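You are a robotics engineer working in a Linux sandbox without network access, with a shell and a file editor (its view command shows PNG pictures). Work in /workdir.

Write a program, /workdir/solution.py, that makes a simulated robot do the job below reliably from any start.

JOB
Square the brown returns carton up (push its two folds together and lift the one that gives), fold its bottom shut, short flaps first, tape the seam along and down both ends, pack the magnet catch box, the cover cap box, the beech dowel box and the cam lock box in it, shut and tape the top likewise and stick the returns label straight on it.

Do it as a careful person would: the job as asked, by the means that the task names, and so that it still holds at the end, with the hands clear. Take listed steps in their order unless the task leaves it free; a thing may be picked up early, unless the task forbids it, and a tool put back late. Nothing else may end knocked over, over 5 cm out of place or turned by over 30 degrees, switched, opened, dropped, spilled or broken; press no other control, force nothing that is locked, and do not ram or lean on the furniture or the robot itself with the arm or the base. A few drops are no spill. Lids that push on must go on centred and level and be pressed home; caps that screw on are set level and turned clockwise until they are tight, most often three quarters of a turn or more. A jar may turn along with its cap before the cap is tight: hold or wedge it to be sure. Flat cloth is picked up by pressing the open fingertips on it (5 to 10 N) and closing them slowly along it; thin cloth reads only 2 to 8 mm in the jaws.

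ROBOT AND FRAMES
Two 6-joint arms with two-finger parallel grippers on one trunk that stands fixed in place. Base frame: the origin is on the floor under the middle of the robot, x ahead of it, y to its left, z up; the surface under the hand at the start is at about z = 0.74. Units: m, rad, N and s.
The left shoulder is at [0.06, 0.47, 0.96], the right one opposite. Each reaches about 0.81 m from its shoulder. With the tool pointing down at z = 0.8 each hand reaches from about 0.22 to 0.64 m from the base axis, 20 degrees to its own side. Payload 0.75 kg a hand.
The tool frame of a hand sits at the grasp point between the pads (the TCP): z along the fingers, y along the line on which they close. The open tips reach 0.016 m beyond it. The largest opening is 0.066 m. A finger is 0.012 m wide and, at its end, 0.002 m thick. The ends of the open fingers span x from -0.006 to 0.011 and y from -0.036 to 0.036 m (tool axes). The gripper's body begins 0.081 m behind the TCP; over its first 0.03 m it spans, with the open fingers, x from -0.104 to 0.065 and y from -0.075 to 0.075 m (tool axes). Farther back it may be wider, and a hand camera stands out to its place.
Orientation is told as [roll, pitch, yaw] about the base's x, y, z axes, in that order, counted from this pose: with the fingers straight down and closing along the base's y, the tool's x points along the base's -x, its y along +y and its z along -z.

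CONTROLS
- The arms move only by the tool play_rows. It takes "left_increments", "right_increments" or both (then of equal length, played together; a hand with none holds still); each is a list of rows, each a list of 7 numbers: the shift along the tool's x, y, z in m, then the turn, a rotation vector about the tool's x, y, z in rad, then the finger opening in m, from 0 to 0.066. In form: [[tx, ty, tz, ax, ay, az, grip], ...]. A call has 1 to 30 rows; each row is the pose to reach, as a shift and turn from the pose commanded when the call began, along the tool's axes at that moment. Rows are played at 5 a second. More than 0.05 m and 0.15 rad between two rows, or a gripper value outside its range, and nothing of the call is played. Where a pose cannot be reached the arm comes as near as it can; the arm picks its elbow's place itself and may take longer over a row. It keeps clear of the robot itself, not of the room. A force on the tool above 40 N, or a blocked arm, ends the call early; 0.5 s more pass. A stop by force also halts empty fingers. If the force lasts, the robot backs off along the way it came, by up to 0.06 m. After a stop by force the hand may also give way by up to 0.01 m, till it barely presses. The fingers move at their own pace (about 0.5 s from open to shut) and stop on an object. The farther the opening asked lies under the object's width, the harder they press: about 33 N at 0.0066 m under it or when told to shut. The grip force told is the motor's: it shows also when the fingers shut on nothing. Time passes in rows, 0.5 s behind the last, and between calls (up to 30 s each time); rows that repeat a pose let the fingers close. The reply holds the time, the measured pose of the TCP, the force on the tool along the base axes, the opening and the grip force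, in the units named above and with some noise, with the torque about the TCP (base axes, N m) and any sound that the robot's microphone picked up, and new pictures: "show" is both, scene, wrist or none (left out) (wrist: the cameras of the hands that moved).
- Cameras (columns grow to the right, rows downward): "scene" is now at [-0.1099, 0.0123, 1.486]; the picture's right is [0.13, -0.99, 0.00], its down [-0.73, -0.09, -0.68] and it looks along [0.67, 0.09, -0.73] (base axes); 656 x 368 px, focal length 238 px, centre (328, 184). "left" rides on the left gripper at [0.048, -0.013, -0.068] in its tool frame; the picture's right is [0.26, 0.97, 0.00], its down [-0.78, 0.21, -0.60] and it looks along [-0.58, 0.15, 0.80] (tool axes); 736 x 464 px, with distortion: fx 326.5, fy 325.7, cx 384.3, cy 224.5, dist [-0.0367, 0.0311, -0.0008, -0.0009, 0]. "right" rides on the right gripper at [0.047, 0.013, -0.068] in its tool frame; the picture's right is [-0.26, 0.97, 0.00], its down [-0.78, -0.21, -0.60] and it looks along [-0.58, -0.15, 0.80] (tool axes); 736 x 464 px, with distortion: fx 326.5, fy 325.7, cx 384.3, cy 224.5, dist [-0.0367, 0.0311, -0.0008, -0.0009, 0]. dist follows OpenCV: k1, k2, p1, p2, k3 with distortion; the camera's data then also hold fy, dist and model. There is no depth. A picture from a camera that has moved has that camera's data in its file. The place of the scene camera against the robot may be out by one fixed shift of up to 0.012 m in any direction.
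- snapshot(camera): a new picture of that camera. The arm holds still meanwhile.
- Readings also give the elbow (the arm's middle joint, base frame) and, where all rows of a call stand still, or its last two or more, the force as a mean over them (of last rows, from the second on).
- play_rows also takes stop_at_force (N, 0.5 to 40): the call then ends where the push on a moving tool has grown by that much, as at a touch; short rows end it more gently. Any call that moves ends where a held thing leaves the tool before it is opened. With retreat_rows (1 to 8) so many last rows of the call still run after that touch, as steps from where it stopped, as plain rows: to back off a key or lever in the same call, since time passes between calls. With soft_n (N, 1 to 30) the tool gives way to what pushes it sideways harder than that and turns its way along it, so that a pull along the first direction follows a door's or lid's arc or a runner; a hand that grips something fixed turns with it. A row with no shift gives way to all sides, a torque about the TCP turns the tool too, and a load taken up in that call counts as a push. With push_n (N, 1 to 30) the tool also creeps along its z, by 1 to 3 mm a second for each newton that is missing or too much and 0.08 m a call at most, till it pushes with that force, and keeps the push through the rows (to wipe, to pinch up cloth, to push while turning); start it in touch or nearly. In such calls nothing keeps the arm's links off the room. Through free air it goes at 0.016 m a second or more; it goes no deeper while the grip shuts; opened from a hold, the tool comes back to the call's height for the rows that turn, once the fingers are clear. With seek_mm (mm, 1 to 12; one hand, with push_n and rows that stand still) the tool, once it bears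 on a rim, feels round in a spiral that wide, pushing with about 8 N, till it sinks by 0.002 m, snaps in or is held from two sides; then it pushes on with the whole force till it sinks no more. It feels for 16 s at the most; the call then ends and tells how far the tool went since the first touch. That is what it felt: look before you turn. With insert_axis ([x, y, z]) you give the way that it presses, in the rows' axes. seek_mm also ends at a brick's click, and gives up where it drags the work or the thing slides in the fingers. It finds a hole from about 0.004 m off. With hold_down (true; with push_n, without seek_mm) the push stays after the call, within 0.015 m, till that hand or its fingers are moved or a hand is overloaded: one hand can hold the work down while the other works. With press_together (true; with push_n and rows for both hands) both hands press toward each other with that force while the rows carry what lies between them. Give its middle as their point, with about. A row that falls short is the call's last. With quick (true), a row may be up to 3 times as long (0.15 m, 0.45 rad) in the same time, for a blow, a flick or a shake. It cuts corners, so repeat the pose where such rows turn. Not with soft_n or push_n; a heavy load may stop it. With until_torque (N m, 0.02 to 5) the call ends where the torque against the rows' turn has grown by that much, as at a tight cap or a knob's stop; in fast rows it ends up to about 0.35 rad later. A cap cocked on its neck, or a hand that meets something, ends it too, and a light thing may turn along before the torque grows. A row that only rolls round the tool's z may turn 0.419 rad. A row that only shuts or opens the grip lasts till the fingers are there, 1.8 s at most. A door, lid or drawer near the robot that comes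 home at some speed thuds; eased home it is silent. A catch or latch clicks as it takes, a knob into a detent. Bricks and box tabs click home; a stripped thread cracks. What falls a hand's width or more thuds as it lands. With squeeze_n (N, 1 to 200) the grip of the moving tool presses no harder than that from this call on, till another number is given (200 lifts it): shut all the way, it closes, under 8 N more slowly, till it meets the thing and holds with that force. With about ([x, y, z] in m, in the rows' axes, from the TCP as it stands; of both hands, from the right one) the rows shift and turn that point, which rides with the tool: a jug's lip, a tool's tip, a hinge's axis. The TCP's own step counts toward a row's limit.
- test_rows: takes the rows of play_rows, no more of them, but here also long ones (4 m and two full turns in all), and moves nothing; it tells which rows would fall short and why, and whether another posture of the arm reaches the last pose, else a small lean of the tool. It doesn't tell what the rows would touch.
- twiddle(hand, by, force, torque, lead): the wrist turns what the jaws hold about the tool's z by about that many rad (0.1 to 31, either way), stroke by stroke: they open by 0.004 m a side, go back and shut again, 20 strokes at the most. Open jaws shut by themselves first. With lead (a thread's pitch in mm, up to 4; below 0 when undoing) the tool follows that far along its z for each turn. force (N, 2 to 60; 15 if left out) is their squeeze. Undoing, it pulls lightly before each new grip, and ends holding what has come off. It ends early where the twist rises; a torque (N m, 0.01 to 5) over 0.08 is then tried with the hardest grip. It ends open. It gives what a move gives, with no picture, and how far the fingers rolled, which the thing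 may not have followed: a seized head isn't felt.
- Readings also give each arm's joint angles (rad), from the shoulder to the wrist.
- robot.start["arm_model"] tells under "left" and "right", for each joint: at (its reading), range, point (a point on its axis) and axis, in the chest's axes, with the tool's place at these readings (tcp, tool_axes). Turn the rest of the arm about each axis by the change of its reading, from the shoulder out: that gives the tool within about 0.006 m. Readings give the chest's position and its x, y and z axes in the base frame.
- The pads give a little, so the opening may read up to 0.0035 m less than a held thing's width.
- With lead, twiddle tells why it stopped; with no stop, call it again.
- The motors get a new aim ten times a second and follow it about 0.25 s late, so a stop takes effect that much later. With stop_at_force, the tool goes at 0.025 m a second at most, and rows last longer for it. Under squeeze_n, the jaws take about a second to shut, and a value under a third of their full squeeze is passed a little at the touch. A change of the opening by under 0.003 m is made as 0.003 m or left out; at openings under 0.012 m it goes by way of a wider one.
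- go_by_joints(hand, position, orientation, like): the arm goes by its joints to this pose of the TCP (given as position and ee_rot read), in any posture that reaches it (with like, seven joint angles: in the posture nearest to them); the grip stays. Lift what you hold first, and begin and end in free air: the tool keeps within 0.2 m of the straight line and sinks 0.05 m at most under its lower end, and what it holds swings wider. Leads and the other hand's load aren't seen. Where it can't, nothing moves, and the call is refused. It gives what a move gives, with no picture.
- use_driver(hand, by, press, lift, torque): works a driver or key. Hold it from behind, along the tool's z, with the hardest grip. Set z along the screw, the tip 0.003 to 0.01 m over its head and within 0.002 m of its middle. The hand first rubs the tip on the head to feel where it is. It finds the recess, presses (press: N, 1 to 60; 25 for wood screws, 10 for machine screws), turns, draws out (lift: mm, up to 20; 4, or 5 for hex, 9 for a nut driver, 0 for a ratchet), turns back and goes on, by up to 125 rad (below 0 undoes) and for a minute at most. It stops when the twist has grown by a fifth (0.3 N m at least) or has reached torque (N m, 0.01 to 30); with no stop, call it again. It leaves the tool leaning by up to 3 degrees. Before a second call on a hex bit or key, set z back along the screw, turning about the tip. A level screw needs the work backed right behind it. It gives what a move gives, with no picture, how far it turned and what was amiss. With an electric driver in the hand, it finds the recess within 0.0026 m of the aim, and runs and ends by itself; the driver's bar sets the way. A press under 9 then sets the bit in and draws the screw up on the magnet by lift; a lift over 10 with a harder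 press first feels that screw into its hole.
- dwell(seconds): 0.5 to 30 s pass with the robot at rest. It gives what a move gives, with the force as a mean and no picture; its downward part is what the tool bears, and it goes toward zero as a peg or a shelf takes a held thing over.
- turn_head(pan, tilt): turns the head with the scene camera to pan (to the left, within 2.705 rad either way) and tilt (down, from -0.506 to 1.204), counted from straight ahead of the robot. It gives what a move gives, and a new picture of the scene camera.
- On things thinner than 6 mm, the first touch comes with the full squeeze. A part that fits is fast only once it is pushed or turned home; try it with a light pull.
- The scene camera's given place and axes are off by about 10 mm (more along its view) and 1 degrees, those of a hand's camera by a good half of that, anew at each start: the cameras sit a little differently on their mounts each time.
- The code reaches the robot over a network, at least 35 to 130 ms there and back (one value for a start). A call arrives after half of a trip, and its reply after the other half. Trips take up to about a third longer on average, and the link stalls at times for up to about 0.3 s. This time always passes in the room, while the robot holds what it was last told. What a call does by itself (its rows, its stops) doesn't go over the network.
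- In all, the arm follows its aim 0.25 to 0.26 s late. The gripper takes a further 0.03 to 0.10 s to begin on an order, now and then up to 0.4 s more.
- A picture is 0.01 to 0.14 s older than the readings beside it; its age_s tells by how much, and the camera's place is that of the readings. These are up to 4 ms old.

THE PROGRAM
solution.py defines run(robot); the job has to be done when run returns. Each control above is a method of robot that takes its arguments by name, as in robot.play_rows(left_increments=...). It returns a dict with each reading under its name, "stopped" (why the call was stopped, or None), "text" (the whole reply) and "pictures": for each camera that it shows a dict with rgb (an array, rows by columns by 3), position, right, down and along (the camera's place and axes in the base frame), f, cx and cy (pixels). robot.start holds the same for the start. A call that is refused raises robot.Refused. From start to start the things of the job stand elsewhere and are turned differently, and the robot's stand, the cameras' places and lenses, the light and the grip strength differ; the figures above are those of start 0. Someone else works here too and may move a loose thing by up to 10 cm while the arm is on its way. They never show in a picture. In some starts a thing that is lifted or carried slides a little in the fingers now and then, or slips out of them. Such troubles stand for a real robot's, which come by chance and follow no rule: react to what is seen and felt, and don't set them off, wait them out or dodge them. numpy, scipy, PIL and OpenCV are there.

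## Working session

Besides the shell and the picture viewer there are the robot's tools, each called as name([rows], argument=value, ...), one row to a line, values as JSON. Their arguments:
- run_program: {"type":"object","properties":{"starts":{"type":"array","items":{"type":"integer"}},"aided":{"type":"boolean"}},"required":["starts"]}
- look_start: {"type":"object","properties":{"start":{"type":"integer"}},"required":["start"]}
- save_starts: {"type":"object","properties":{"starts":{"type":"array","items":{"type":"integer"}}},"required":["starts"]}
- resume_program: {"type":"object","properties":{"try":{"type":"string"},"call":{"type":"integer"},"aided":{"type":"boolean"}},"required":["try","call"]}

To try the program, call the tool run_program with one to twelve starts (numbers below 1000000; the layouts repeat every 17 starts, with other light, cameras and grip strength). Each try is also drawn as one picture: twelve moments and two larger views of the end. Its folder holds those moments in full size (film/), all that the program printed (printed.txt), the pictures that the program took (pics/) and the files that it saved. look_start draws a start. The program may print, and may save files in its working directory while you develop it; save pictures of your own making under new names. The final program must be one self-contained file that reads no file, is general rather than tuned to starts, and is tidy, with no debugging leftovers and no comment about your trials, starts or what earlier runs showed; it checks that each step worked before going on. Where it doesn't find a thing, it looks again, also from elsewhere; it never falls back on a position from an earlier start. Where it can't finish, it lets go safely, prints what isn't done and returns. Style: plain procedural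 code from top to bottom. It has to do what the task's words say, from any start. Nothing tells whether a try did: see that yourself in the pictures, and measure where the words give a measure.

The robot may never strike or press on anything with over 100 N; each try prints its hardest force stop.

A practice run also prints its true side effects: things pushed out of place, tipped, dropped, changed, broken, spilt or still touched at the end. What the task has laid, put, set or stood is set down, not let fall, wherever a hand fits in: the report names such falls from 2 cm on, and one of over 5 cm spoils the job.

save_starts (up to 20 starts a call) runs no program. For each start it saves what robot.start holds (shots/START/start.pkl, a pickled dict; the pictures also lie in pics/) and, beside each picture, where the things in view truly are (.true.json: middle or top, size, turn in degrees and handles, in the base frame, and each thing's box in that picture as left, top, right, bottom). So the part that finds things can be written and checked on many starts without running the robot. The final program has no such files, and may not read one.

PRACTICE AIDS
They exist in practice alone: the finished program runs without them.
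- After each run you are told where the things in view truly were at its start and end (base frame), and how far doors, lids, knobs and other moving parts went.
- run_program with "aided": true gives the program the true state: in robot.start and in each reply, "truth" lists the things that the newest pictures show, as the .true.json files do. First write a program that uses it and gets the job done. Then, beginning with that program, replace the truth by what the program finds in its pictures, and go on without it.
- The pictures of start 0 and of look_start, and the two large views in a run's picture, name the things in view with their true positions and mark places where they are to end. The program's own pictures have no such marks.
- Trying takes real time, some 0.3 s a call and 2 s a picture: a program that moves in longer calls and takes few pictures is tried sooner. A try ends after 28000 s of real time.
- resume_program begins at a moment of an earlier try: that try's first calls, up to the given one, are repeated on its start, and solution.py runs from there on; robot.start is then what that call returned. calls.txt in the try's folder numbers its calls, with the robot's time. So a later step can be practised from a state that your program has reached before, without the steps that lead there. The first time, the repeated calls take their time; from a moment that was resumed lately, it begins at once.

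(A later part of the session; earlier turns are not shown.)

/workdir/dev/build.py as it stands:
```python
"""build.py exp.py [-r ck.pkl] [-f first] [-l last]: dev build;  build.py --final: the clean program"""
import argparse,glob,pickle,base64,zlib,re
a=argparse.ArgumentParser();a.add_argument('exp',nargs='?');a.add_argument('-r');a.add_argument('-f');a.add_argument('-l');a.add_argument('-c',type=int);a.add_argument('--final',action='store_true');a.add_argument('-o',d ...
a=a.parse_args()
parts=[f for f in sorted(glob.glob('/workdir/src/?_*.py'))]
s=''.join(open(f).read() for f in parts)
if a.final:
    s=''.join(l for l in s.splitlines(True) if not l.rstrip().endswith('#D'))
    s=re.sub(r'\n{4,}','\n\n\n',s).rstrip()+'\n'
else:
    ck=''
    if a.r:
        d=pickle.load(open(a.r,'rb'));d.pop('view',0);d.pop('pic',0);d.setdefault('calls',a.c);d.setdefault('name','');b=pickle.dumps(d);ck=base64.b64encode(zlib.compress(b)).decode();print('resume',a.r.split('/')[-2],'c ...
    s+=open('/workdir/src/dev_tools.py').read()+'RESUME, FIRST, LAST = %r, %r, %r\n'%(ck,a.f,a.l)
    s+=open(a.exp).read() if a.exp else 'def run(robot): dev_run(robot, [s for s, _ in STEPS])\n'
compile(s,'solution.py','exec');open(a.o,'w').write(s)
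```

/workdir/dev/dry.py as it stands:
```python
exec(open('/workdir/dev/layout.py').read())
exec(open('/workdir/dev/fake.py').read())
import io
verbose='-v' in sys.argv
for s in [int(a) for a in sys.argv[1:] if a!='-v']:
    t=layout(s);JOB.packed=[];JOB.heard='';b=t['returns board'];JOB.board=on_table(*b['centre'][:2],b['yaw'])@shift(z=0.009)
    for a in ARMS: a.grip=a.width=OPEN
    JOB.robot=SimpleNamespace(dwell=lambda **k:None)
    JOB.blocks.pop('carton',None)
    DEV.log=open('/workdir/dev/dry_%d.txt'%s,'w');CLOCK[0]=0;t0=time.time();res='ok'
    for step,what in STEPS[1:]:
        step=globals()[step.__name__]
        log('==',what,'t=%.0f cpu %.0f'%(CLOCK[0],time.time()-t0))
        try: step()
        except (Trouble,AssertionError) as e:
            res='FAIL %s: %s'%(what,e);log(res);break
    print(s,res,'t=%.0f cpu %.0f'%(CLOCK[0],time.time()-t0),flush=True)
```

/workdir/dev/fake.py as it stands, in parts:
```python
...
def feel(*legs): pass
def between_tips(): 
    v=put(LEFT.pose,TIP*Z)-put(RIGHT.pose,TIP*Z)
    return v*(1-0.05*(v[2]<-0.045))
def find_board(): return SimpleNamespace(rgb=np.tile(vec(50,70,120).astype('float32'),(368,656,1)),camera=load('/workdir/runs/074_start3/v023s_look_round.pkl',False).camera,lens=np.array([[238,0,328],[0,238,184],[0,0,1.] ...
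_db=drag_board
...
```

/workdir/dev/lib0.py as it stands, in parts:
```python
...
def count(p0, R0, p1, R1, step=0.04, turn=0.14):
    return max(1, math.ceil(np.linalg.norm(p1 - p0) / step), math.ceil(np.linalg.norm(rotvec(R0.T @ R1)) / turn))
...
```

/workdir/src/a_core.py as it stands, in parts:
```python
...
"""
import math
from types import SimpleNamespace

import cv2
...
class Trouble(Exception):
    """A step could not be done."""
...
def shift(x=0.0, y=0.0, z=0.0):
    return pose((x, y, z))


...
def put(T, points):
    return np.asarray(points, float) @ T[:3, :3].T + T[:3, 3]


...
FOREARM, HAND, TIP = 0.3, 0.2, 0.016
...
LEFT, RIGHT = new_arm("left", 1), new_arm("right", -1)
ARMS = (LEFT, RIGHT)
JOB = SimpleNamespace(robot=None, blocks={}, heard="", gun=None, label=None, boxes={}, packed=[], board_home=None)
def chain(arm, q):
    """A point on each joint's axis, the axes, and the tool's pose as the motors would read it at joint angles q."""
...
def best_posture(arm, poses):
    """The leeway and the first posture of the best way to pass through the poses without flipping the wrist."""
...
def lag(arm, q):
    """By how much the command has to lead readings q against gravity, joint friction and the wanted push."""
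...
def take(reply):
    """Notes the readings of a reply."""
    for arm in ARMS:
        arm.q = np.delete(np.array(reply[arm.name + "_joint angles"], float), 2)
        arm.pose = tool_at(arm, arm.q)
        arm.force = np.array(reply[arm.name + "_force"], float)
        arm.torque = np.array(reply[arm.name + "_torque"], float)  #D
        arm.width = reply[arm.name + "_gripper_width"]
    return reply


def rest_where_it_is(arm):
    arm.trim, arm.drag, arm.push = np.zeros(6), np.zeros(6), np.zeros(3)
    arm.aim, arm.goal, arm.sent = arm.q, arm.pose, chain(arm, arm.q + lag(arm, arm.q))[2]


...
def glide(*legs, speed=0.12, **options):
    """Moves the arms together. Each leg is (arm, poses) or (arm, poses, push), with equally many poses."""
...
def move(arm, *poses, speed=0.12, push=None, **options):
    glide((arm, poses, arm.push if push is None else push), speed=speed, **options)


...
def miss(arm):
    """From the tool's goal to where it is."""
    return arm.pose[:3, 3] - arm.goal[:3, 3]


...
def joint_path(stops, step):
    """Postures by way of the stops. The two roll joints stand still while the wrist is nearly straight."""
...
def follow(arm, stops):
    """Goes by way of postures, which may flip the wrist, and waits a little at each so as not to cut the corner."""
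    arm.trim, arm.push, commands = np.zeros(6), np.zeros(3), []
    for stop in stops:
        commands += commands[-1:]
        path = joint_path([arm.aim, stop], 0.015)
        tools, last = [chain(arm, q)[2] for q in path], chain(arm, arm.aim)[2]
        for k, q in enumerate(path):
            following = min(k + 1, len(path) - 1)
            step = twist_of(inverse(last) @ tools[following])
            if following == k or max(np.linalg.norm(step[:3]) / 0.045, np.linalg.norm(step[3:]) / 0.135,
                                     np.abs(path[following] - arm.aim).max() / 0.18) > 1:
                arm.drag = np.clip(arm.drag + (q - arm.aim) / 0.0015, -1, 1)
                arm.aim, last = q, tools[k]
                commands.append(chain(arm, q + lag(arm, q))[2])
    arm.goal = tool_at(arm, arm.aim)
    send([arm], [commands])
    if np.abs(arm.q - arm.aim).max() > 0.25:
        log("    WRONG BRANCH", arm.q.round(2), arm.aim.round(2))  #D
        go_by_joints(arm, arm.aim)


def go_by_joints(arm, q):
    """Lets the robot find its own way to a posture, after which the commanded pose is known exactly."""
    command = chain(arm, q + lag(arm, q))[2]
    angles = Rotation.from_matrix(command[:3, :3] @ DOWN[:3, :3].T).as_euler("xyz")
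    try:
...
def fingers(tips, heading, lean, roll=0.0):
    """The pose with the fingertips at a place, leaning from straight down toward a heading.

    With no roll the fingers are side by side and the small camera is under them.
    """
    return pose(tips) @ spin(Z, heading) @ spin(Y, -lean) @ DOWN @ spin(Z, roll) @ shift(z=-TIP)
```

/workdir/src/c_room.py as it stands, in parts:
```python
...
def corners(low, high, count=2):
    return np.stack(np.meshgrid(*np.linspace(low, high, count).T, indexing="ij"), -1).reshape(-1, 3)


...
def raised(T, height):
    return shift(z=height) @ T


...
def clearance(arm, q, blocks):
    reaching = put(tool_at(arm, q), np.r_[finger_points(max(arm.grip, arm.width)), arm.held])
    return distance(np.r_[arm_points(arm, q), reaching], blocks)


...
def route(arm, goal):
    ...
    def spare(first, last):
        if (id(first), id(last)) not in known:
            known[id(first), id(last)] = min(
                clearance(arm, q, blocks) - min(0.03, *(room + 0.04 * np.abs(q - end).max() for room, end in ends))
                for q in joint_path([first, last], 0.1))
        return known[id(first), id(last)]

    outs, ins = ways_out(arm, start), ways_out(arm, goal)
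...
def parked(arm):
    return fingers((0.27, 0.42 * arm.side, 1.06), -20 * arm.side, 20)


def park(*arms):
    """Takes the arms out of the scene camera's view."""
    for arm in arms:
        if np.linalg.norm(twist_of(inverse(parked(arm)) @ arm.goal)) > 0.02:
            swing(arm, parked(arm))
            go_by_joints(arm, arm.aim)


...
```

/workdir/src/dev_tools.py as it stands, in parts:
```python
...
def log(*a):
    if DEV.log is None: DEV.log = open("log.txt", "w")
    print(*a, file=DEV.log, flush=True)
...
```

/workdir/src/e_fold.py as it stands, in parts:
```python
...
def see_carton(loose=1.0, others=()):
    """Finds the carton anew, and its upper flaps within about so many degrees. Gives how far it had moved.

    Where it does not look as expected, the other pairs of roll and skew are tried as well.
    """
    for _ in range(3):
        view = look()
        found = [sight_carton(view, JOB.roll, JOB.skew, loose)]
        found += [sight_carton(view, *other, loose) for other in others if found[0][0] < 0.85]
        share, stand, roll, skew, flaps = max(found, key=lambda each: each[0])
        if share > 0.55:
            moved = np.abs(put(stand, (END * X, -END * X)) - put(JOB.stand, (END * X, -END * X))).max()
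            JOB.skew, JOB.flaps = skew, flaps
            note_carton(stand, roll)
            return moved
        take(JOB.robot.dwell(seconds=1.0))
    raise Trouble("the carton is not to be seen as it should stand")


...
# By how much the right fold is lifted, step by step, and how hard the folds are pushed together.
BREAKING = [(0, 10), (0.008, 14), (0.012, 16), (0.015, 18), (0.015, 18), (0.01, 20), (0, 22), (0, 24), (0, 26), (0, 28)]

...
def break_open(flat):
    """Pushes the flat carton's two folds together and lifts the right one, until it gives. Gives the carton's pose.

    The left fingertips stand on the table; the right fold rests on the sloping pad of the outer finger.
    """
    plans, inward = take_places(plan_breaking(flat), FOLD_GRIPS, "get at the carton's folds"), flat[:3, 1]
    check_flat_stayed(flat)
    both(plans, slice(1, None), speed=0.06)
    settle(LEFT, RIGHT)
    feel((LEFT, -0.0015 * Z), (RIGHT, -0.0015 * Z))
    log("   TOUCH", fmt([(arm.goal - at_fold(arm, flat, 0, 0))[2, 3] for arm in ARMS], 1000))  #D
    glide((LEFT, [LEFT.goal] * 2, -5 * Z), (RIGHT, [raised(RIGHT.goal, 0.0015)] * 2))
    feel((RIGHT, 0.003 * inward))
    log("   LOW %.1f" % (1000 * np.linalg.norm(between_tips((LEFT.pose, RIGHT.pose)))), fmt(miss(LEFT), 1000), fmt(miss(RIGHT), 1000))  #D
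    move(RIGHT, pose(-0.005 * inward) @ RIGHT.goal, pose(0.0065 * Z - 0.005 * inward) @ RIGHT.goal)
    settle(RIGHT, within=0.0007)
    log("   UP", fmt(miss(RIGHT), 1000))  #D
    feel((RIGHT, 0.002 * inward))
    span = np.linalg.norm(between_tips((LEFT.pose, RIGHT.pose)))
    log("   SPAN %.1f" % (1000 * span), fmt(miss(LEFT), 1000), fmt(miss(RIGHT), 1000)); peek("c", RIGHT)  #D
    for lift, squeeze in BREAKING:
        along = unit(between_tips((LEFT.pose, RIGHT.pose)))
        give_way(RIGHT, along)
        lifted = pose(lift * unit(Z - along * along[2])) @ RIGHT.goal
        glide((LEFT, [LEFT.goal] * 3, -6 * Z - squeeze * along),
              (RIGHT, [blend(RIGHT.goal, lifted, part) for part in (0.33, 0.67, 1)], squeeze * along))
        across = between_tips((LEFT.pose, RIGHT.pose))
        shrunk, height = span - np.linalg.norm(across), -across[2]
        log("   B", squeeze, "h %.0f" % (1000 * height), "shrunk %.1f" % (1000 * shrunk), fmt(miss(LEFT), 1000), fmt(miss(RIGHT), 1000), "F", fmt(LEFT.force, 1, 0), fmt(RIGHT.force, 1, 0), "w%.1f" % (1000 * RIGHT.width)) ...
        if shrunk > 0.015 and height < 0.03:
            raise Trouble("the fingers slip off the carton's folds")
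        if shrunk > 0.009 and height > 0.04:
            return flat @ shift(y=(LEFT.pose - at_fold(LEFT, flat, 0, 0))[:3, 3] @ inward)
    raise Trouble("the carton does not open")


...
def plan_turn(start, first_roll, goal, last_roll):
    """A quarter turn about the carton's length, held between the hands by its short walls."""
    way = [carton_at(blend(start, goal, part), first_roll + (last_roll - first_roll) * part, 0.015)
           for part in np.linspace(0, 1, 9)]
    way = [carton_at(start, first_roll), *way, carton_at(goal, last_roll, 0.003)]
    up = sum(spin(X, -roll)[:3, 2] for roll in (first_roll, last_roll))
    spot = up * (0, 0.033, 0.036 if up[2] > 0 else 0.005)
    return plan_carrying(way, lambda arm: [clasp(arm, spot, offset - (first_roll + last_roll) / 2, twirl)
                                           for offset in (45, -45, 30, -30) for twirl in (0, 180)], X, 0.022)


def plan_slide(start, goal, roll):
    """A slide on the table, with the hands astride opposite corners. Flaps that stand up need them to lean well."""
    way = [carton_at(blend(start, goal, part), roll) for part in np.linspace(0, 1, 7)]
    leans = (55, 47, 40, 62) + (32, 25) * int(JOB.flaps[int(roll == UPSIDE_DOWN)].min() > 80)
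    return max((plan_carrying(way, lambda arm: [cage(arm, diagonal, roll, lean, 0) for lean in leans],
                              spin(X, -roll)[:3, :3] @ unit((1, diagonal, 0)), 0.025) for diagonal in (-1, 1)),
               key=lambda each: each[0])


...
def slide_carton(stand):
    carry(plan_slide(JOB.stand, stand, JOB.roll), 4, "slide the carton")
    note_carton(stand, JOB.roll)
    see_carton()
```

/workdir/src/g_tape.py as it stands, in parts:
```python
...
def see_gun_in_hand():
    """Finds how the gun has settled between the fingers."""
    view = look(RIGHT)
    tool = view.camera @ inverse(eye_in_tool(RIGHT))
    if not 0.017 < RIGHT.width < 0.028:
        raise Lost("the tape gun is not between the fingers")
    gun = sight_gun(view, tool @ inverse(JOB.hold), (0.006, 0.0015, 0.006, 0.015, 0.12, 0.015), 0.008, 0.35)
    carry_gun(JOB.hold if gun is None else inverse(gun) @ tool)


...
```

View /workdir/dev/v.png

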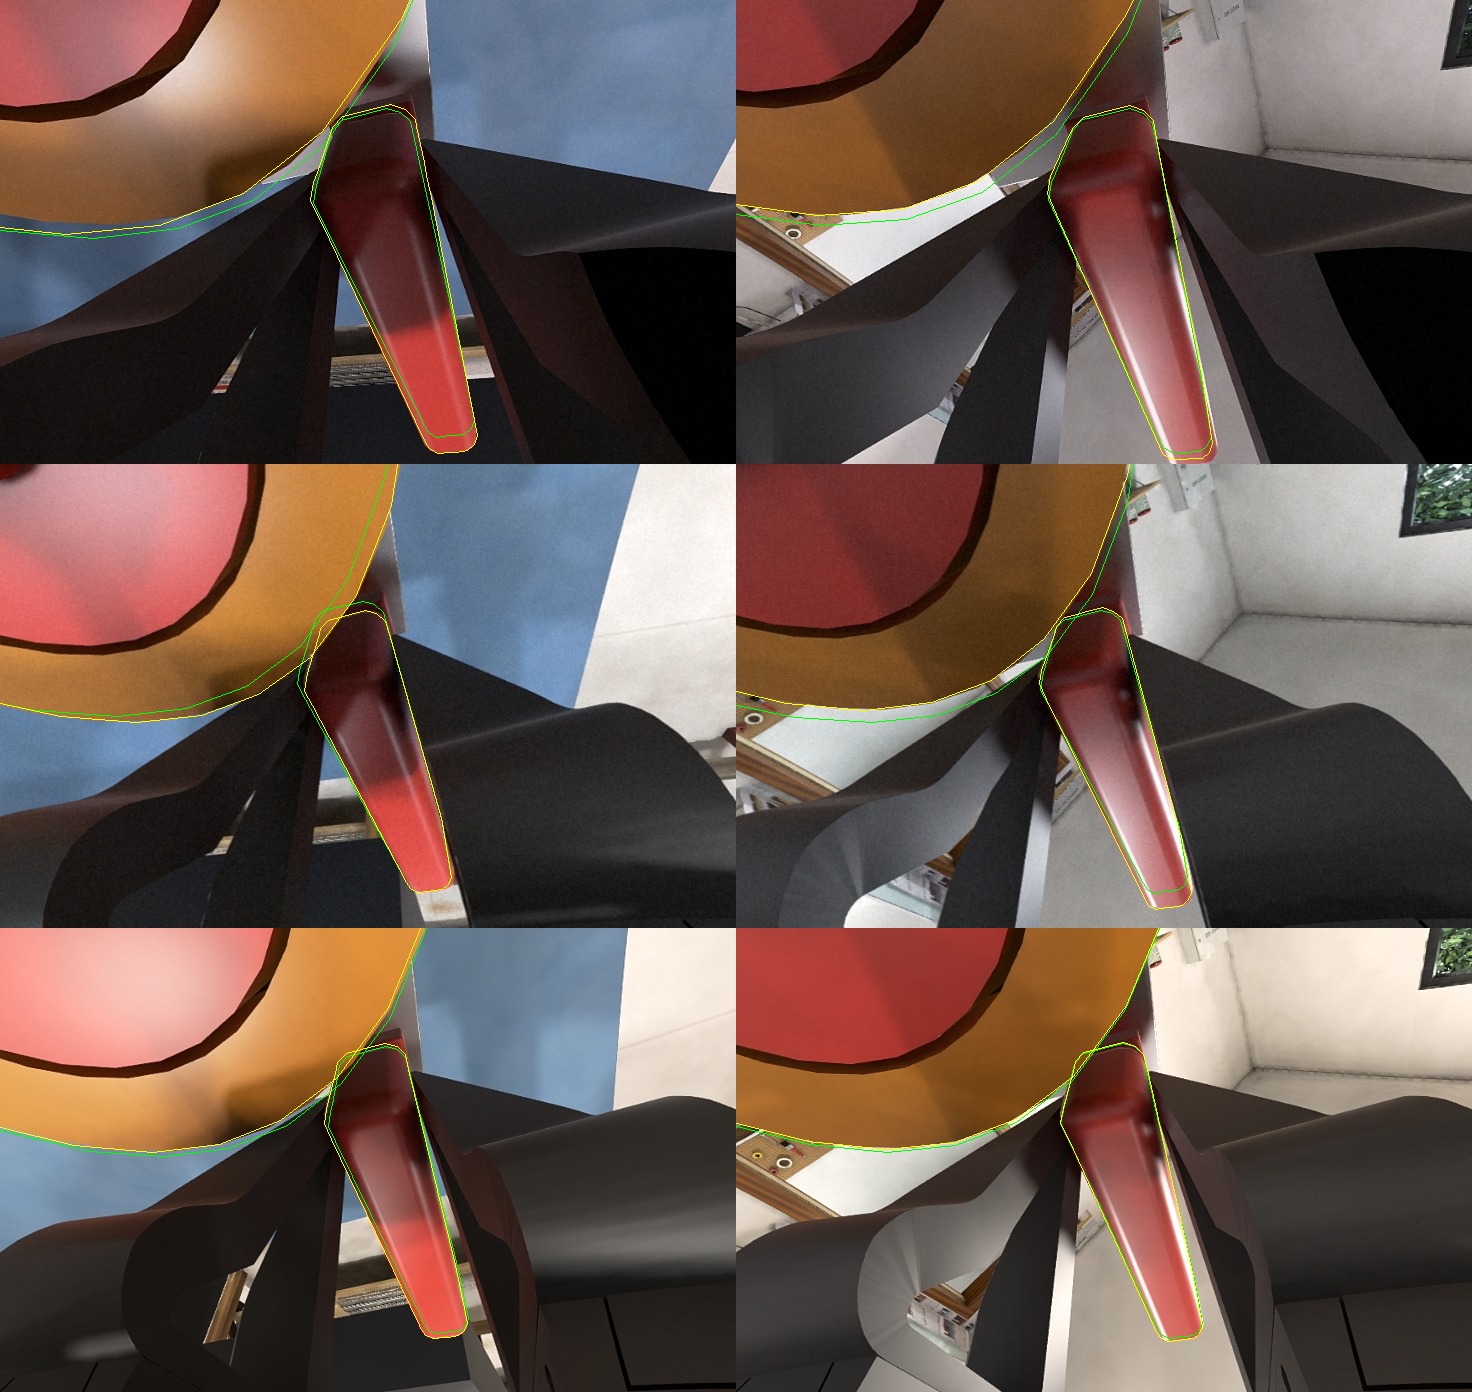

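```bash
cd /workdir && python3 - <<'E'
import re
def sub(f,a,b):
    s=open(f).read(); assert s.count(a)==1,(f,a,s.count(a)); open(f,'w').write(s.replace(a,b))
sub('src/g_tape.py','(0.006, 0.0015, 0.006, 0.015, 0.12, 0.015), 0.008, 0.35)','(0.004, 0.0004, 0.002, 0.002, 0.08, 0.002), 0.008, 0.3)')
sub('src/g_tape.py','"""Finds how the gun has settled between the fingers."""','"""Finds how the gun has settled between the fingers, where it can only slide and pivot."""')
# relax / rest
sub('src/a_core.py','''def rest_where_it_is(arm):
    arm.trim, arm.drag, arm.push = np.zeros(6), np.zeros(6), np.zeros(3)
    arm.aim, arm.goal, arm.sent = arm.q, arm.pose, chain(arm, arm.q + lag(arm, arm.q))[2]
''','''def relax(arm):
    """Takes the tool's pose for its goal."""
    arm.trim, arm.drag, arm.push = np.zeros(6), np.zeros(6), np.zeros(3)
    arm.aim, arm.goal = arm.q, arm.pose


def rest_where_it_is(arm):
    """After a stop the robot commands the pose that the arm has."""
    relax(arm)
    arm.sent = chain(arm, arm.q + lag(arm, arm.q))[2]
''')
sub('src/a_core.py','''    """Goes by way of postures, which may flip the wrist, and waits a little at each so as not to cut the corner."""''',
'''    """Goes by way of postures, which may flip the wrist. Waits at each so as not to cut the corner, and ends slowly."""''')
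sub('src/a_core.py','''            if following == k or max(np.linalg.norm(step[:3]) / 0.045, np.linalg.norm(step[3:]) / 0.135,
                                     np.abs(path[following] - arm.aim).max() / 0.18) > 1:
''','''            pace = max(np.linalg.norm(step[:3]) / 0.045, np.linalg.norm(step[3:]) / 0.135, np.abs(path[following] - arm.aim).max() / 0.18)
            if following == k or pace > min(1, 0.35 + 2 * np.abs(stops[-1] - q).max()):
''')
sub('src/a_core.py','''        go_by_joints(arm, arm.aim)


def go_by''','''        go_by_joints(arm, arm.aim)
    log("    ARRIVE %.1f" % (1000 * np.linalg.norm(miss(arm)))) if np.linalg.norm(miss(arm)) > 0.008 else None  #D
    if np.linalg.norm(miss(arm)) > 0.02:
        raise Trouble(f"something holds the {arm.name} arm back")


def go_by''')
sub('src/c_room.py','''        if (id(first), id(last)) not in known:
            known[id(first), id(last)] = min(
                clearance(arm, q, blocks) - min(0.03, *(room + 0.04 * np.abs(q - end).max() for room, end in ends))
                for q in joint_path([first, last], 0.1))
        return known[id(first), id(last)]
''','''        """The least clearance on a leg, beyond what is wanted there. Narrow places are looked at more closely."""
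        leg = id(first), id(last)
        path, k = [] if leg in known else joint_path([first, last], 0.025), 0
        while k < len(path):
            room = clearance(arm, path[k], blocks)
            wanted = min(0.03, *(end_room + 0.06 * np.abs(path[k] - end).max() for end_room, end in ends))
            known[leg] = min(known.get(leg, math.inf), room - wanted)
            k += max(1, int(room / 0.017))
        return known[leg]
''')
# lying slides
sub('src/e_fold.py','''    """A quarter turn about the carton's length, held between the hands by its short walls."""''','''    """A turn about the carton's length by a quarter or not at all, held between the hands by its short walls."""''')
sub('src/e_fold.py','''for roll in (first_roll, last_roll))
    spot''','''for roll in {first_roll, last_roll})
    spot''')
sub('src/e_fold.py','''    """A slide on the table, with the hands astride opposite corners. Flaps that stand up need them to lean well."""
''','''    """A slide on the table, with the hands astride opposite corners. Flaps that stand up need them to lean well.

    On its side the carton has no upright corners, and is carried instead.
    """
    if roll % 180:
        return plan_turn(start, roll, goal, roll)
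''')
sub('src/e_fold.py','''JOB.roll), 4, "slide''','''JOB.roll), 8 if JOB.roll % 180 else 4, "slide''')
sub('src/e_fold.py','''        share, stand, roll, skew, flaps = max(found, key=lambda each: each[0])
''','''        share, stand, roll, skew, flaps = max(found, key=lambda each: each[0] + 0.06 * (each is found[0]))
''')
sub('src/j_job.py','''    for arm in ARMS:
        rest_where_it_is(arm)
    for arm in ARMS:
        for away in (raised(arm.goal @ shift(z=-0.02), 0.01), raised(arm.goal @ shift(z=-0.04), 0.05)):
            try:
                move(arm, away, speed=0.05)
            except Trouble:
                break
    park(LEFT, RIGHT)
''','''    for arm in ARMS:
        relax(arm)
    with suppress(Trouble):
        glide(*((arm, [arm.goal] * 2) for arm in ARMS))
    for arm in ARMS:
        with suppress(Trouble):
            move(arm, raised(arm.goal @ shift(z=-0.02), 0.01), raised(arm.goal @ shift(z=-0.04), 0.05), speed=0.05)
    for arm in ARMS:
        try:
            park(arm)
        except Trouble:
            go_by_joints(arm, best_posture(arm, [parked(arm)])[1])
''')
sub('src/a_core.py','import math\n','import math\nfrom contextlib import suppress\n')
E
sed -n '/^def commands_for/,/^def send/p' src/a_core.py | head -20; cat dev/layout.py
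```

```text
def commands_for(arm, poses, push):
    """The commanded poses that bring the tool through the poses, while its push changes evenly to the given one."""
    commands, first_push = [], arm.push
    for count, T in enumerate(poses, 1):
        q = posture_near(arm, T, arm.aim)
        if q is None or leeway(q) < 0 or np.abs(q - arm.aim).max() > 1.0:
            raise Trouble(f"the {arm.name} arm cannot reach {T[:3, 3].round(3)}")
        arm.drag = np.clip(arm.drag + (q - arm.aim) / 0.0015, -1, 1)
        arm.trim = arm.trim * np.exp(-np.abs(q - arm.aim).max() / 0.3)
        arm.push = first_push + (push - first_push) * count / len(poses)
        arm.aim, arm.goal = q, T
        commands.append(chain(arm, q + lag(arm, q))[2])
    return commands


def send(arms, tracks, **options):
exec(open('/workdir/dev/lib.py').read())
exec(open('/workdir/dev/lay.py').read().split("if __name__")[0].replace('def T(','def TRUTH(').replace('def carton(','def carton_truth('))
EDGES={2:.275,4:.275,6:.285,14:.285,9:.26}
def layout(s):
    load('/workdir/runs/060_start3/ck_slide.pkl')
    t=TRUTH(s);DEV.truth=list(t.values());JOB.blocks={};true_things()
    L=t['returns label'];JOB.label=pose(L['centre'])@spin(Z,L['yaw']+90)
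    JOB.blocks['feeder']=[block(JOB.label,FEEDER_LOW,FEEDER_HIGH)]
    g=t.get('red tape gun') or {'centre':np.add(L['centre'],(-0.072,-0.15,-0.046)),'yaw':0}
    JOB.gun=pose(g['centre'])@spin(Z,g['yaw'])@shift(0.0343+0.1074,0.008-0.0624)
    note_gun(JOB.gun);JOB.packed=[];b=t['returns board'];JOB.board=on_table(*b['centre'][:2],b['yaw'])@shift(z=0.009)
    c,yaw=carton_truth(t);JOB.flat=on_table(*c,yaw);JOB.edge=EDGES.get(s,0.227)
    JOB.board_home=None;JOB.blocks['card']=[block(np.eye(4),(JOB.edge+0.47,-0.35,0.0),(1.1,0.35,1.05))]
    JOB.skew,JOB.flaps=-1.5,np.zeros((2,4))
    JOB.boxes={n:on_table(*v['centre'][:2],v['yaw'])@shift(z=0.009) for n,v in t.items() if n.endswith(' box')}
    for a in ARMS:
        a.error=np.zeros(15);a.q=best_posture(a,[parked(a)])[1];a.pose=tool_at(a,a.q);rest_where_it_is(a);empty_hand(a)
    return t
```

```bash
cd /workdir && python3 - <<'E'
def sub(f,a,b):
    s=open(f).read(); assert s.count(a)==1,(f,a,s.count(a)); open(f,'w').write(s.replace(a,b))
sub('src/e_fold.py','(0.015, 18), (0.015, 18), (0.01, 20), (0, 22), (0, 24), (0, 26), (0, 28)]','(0.015, 18), (0.015, 18), (0.01, 20), (0.01, 22), (0, 24), (0, 26), (0, 28)]')
sub('src/e_fold.py','''    The left fingertips stand on the table; the right fold rests on the sloping pad of the outer finger.
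''','''    The left fingertips stand on the table. The right one pushes level with the crease: any lower, the card locks.
''')
sub('src/e_fold.py','''    span = np.linalg.norm(between_tips((LEFT.pose, RIGHT.pose)))
''','''    span, low = np.linalg.norm(between_tips((LEFT.pose, RIGHT.pose))), RIGHT.goal
''')
sub('src/e_fold.py','''    raise Trouble("the carton does not open")
''','''    glide((LEFT, [LEFT.goal], -5 * Z - 8 * inward), (RIGHT, [low], 8 * inward), speed=0.04)
    raise Trouble("the carton does not open")
''')
sub('dev/fake.py','''def between_tips(): 
    v=put(LEFT.pose,TIP*Z)-put(RIGHT.pose,TIP*Z)
    return v*(1-0.05*(v[2]<-0.045))
''','''_bt=between_tips
def between_tips(poses):
    v=_bt(poses)
    return v*(1-0.05*(v[2]<-0.045))
''')
E
(python3 dev/dry.py 0 1 2 3 4 5 6 7 8 > /tmp/d1.txt 2>&1 &) ; timeout 570 python3 dev/dry.py 9 10 11 12 13 14 15 16 > /tmp/d2.txt 2>&1; sleep 5; cat /tmp/d1.txt /tmp/d2.txt | cut -c1-150
```

```text
0 ok t=884 cpu 38
1 ok t=865 cpu 40
2 ok t=893 cpu 42
3 ok t=871 cpu 39
4 ok t=915 cpu 64
5 ok t=877 cpu 54
6 ok t=895 cpu 26
7 ok t=881 cpu 33
8 ok t=960 cpu 44
9 ok t=883 cpu 40
10 ok t=924 cpu 123
11 ok t=906 cpu 90
12 ok t=863 cpu 53
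13 ok t=927 cpu 31
14 ok t=919 cpu 24
15 ok t=848 cpu 44
16 ok t=884 cpu 30
```

```bash
cd /workdir && cp -r src src_bak_080 && python3 dev/build.py && ls runs | tail -3
```

```text
077_start0
078_start0
079_start0
```

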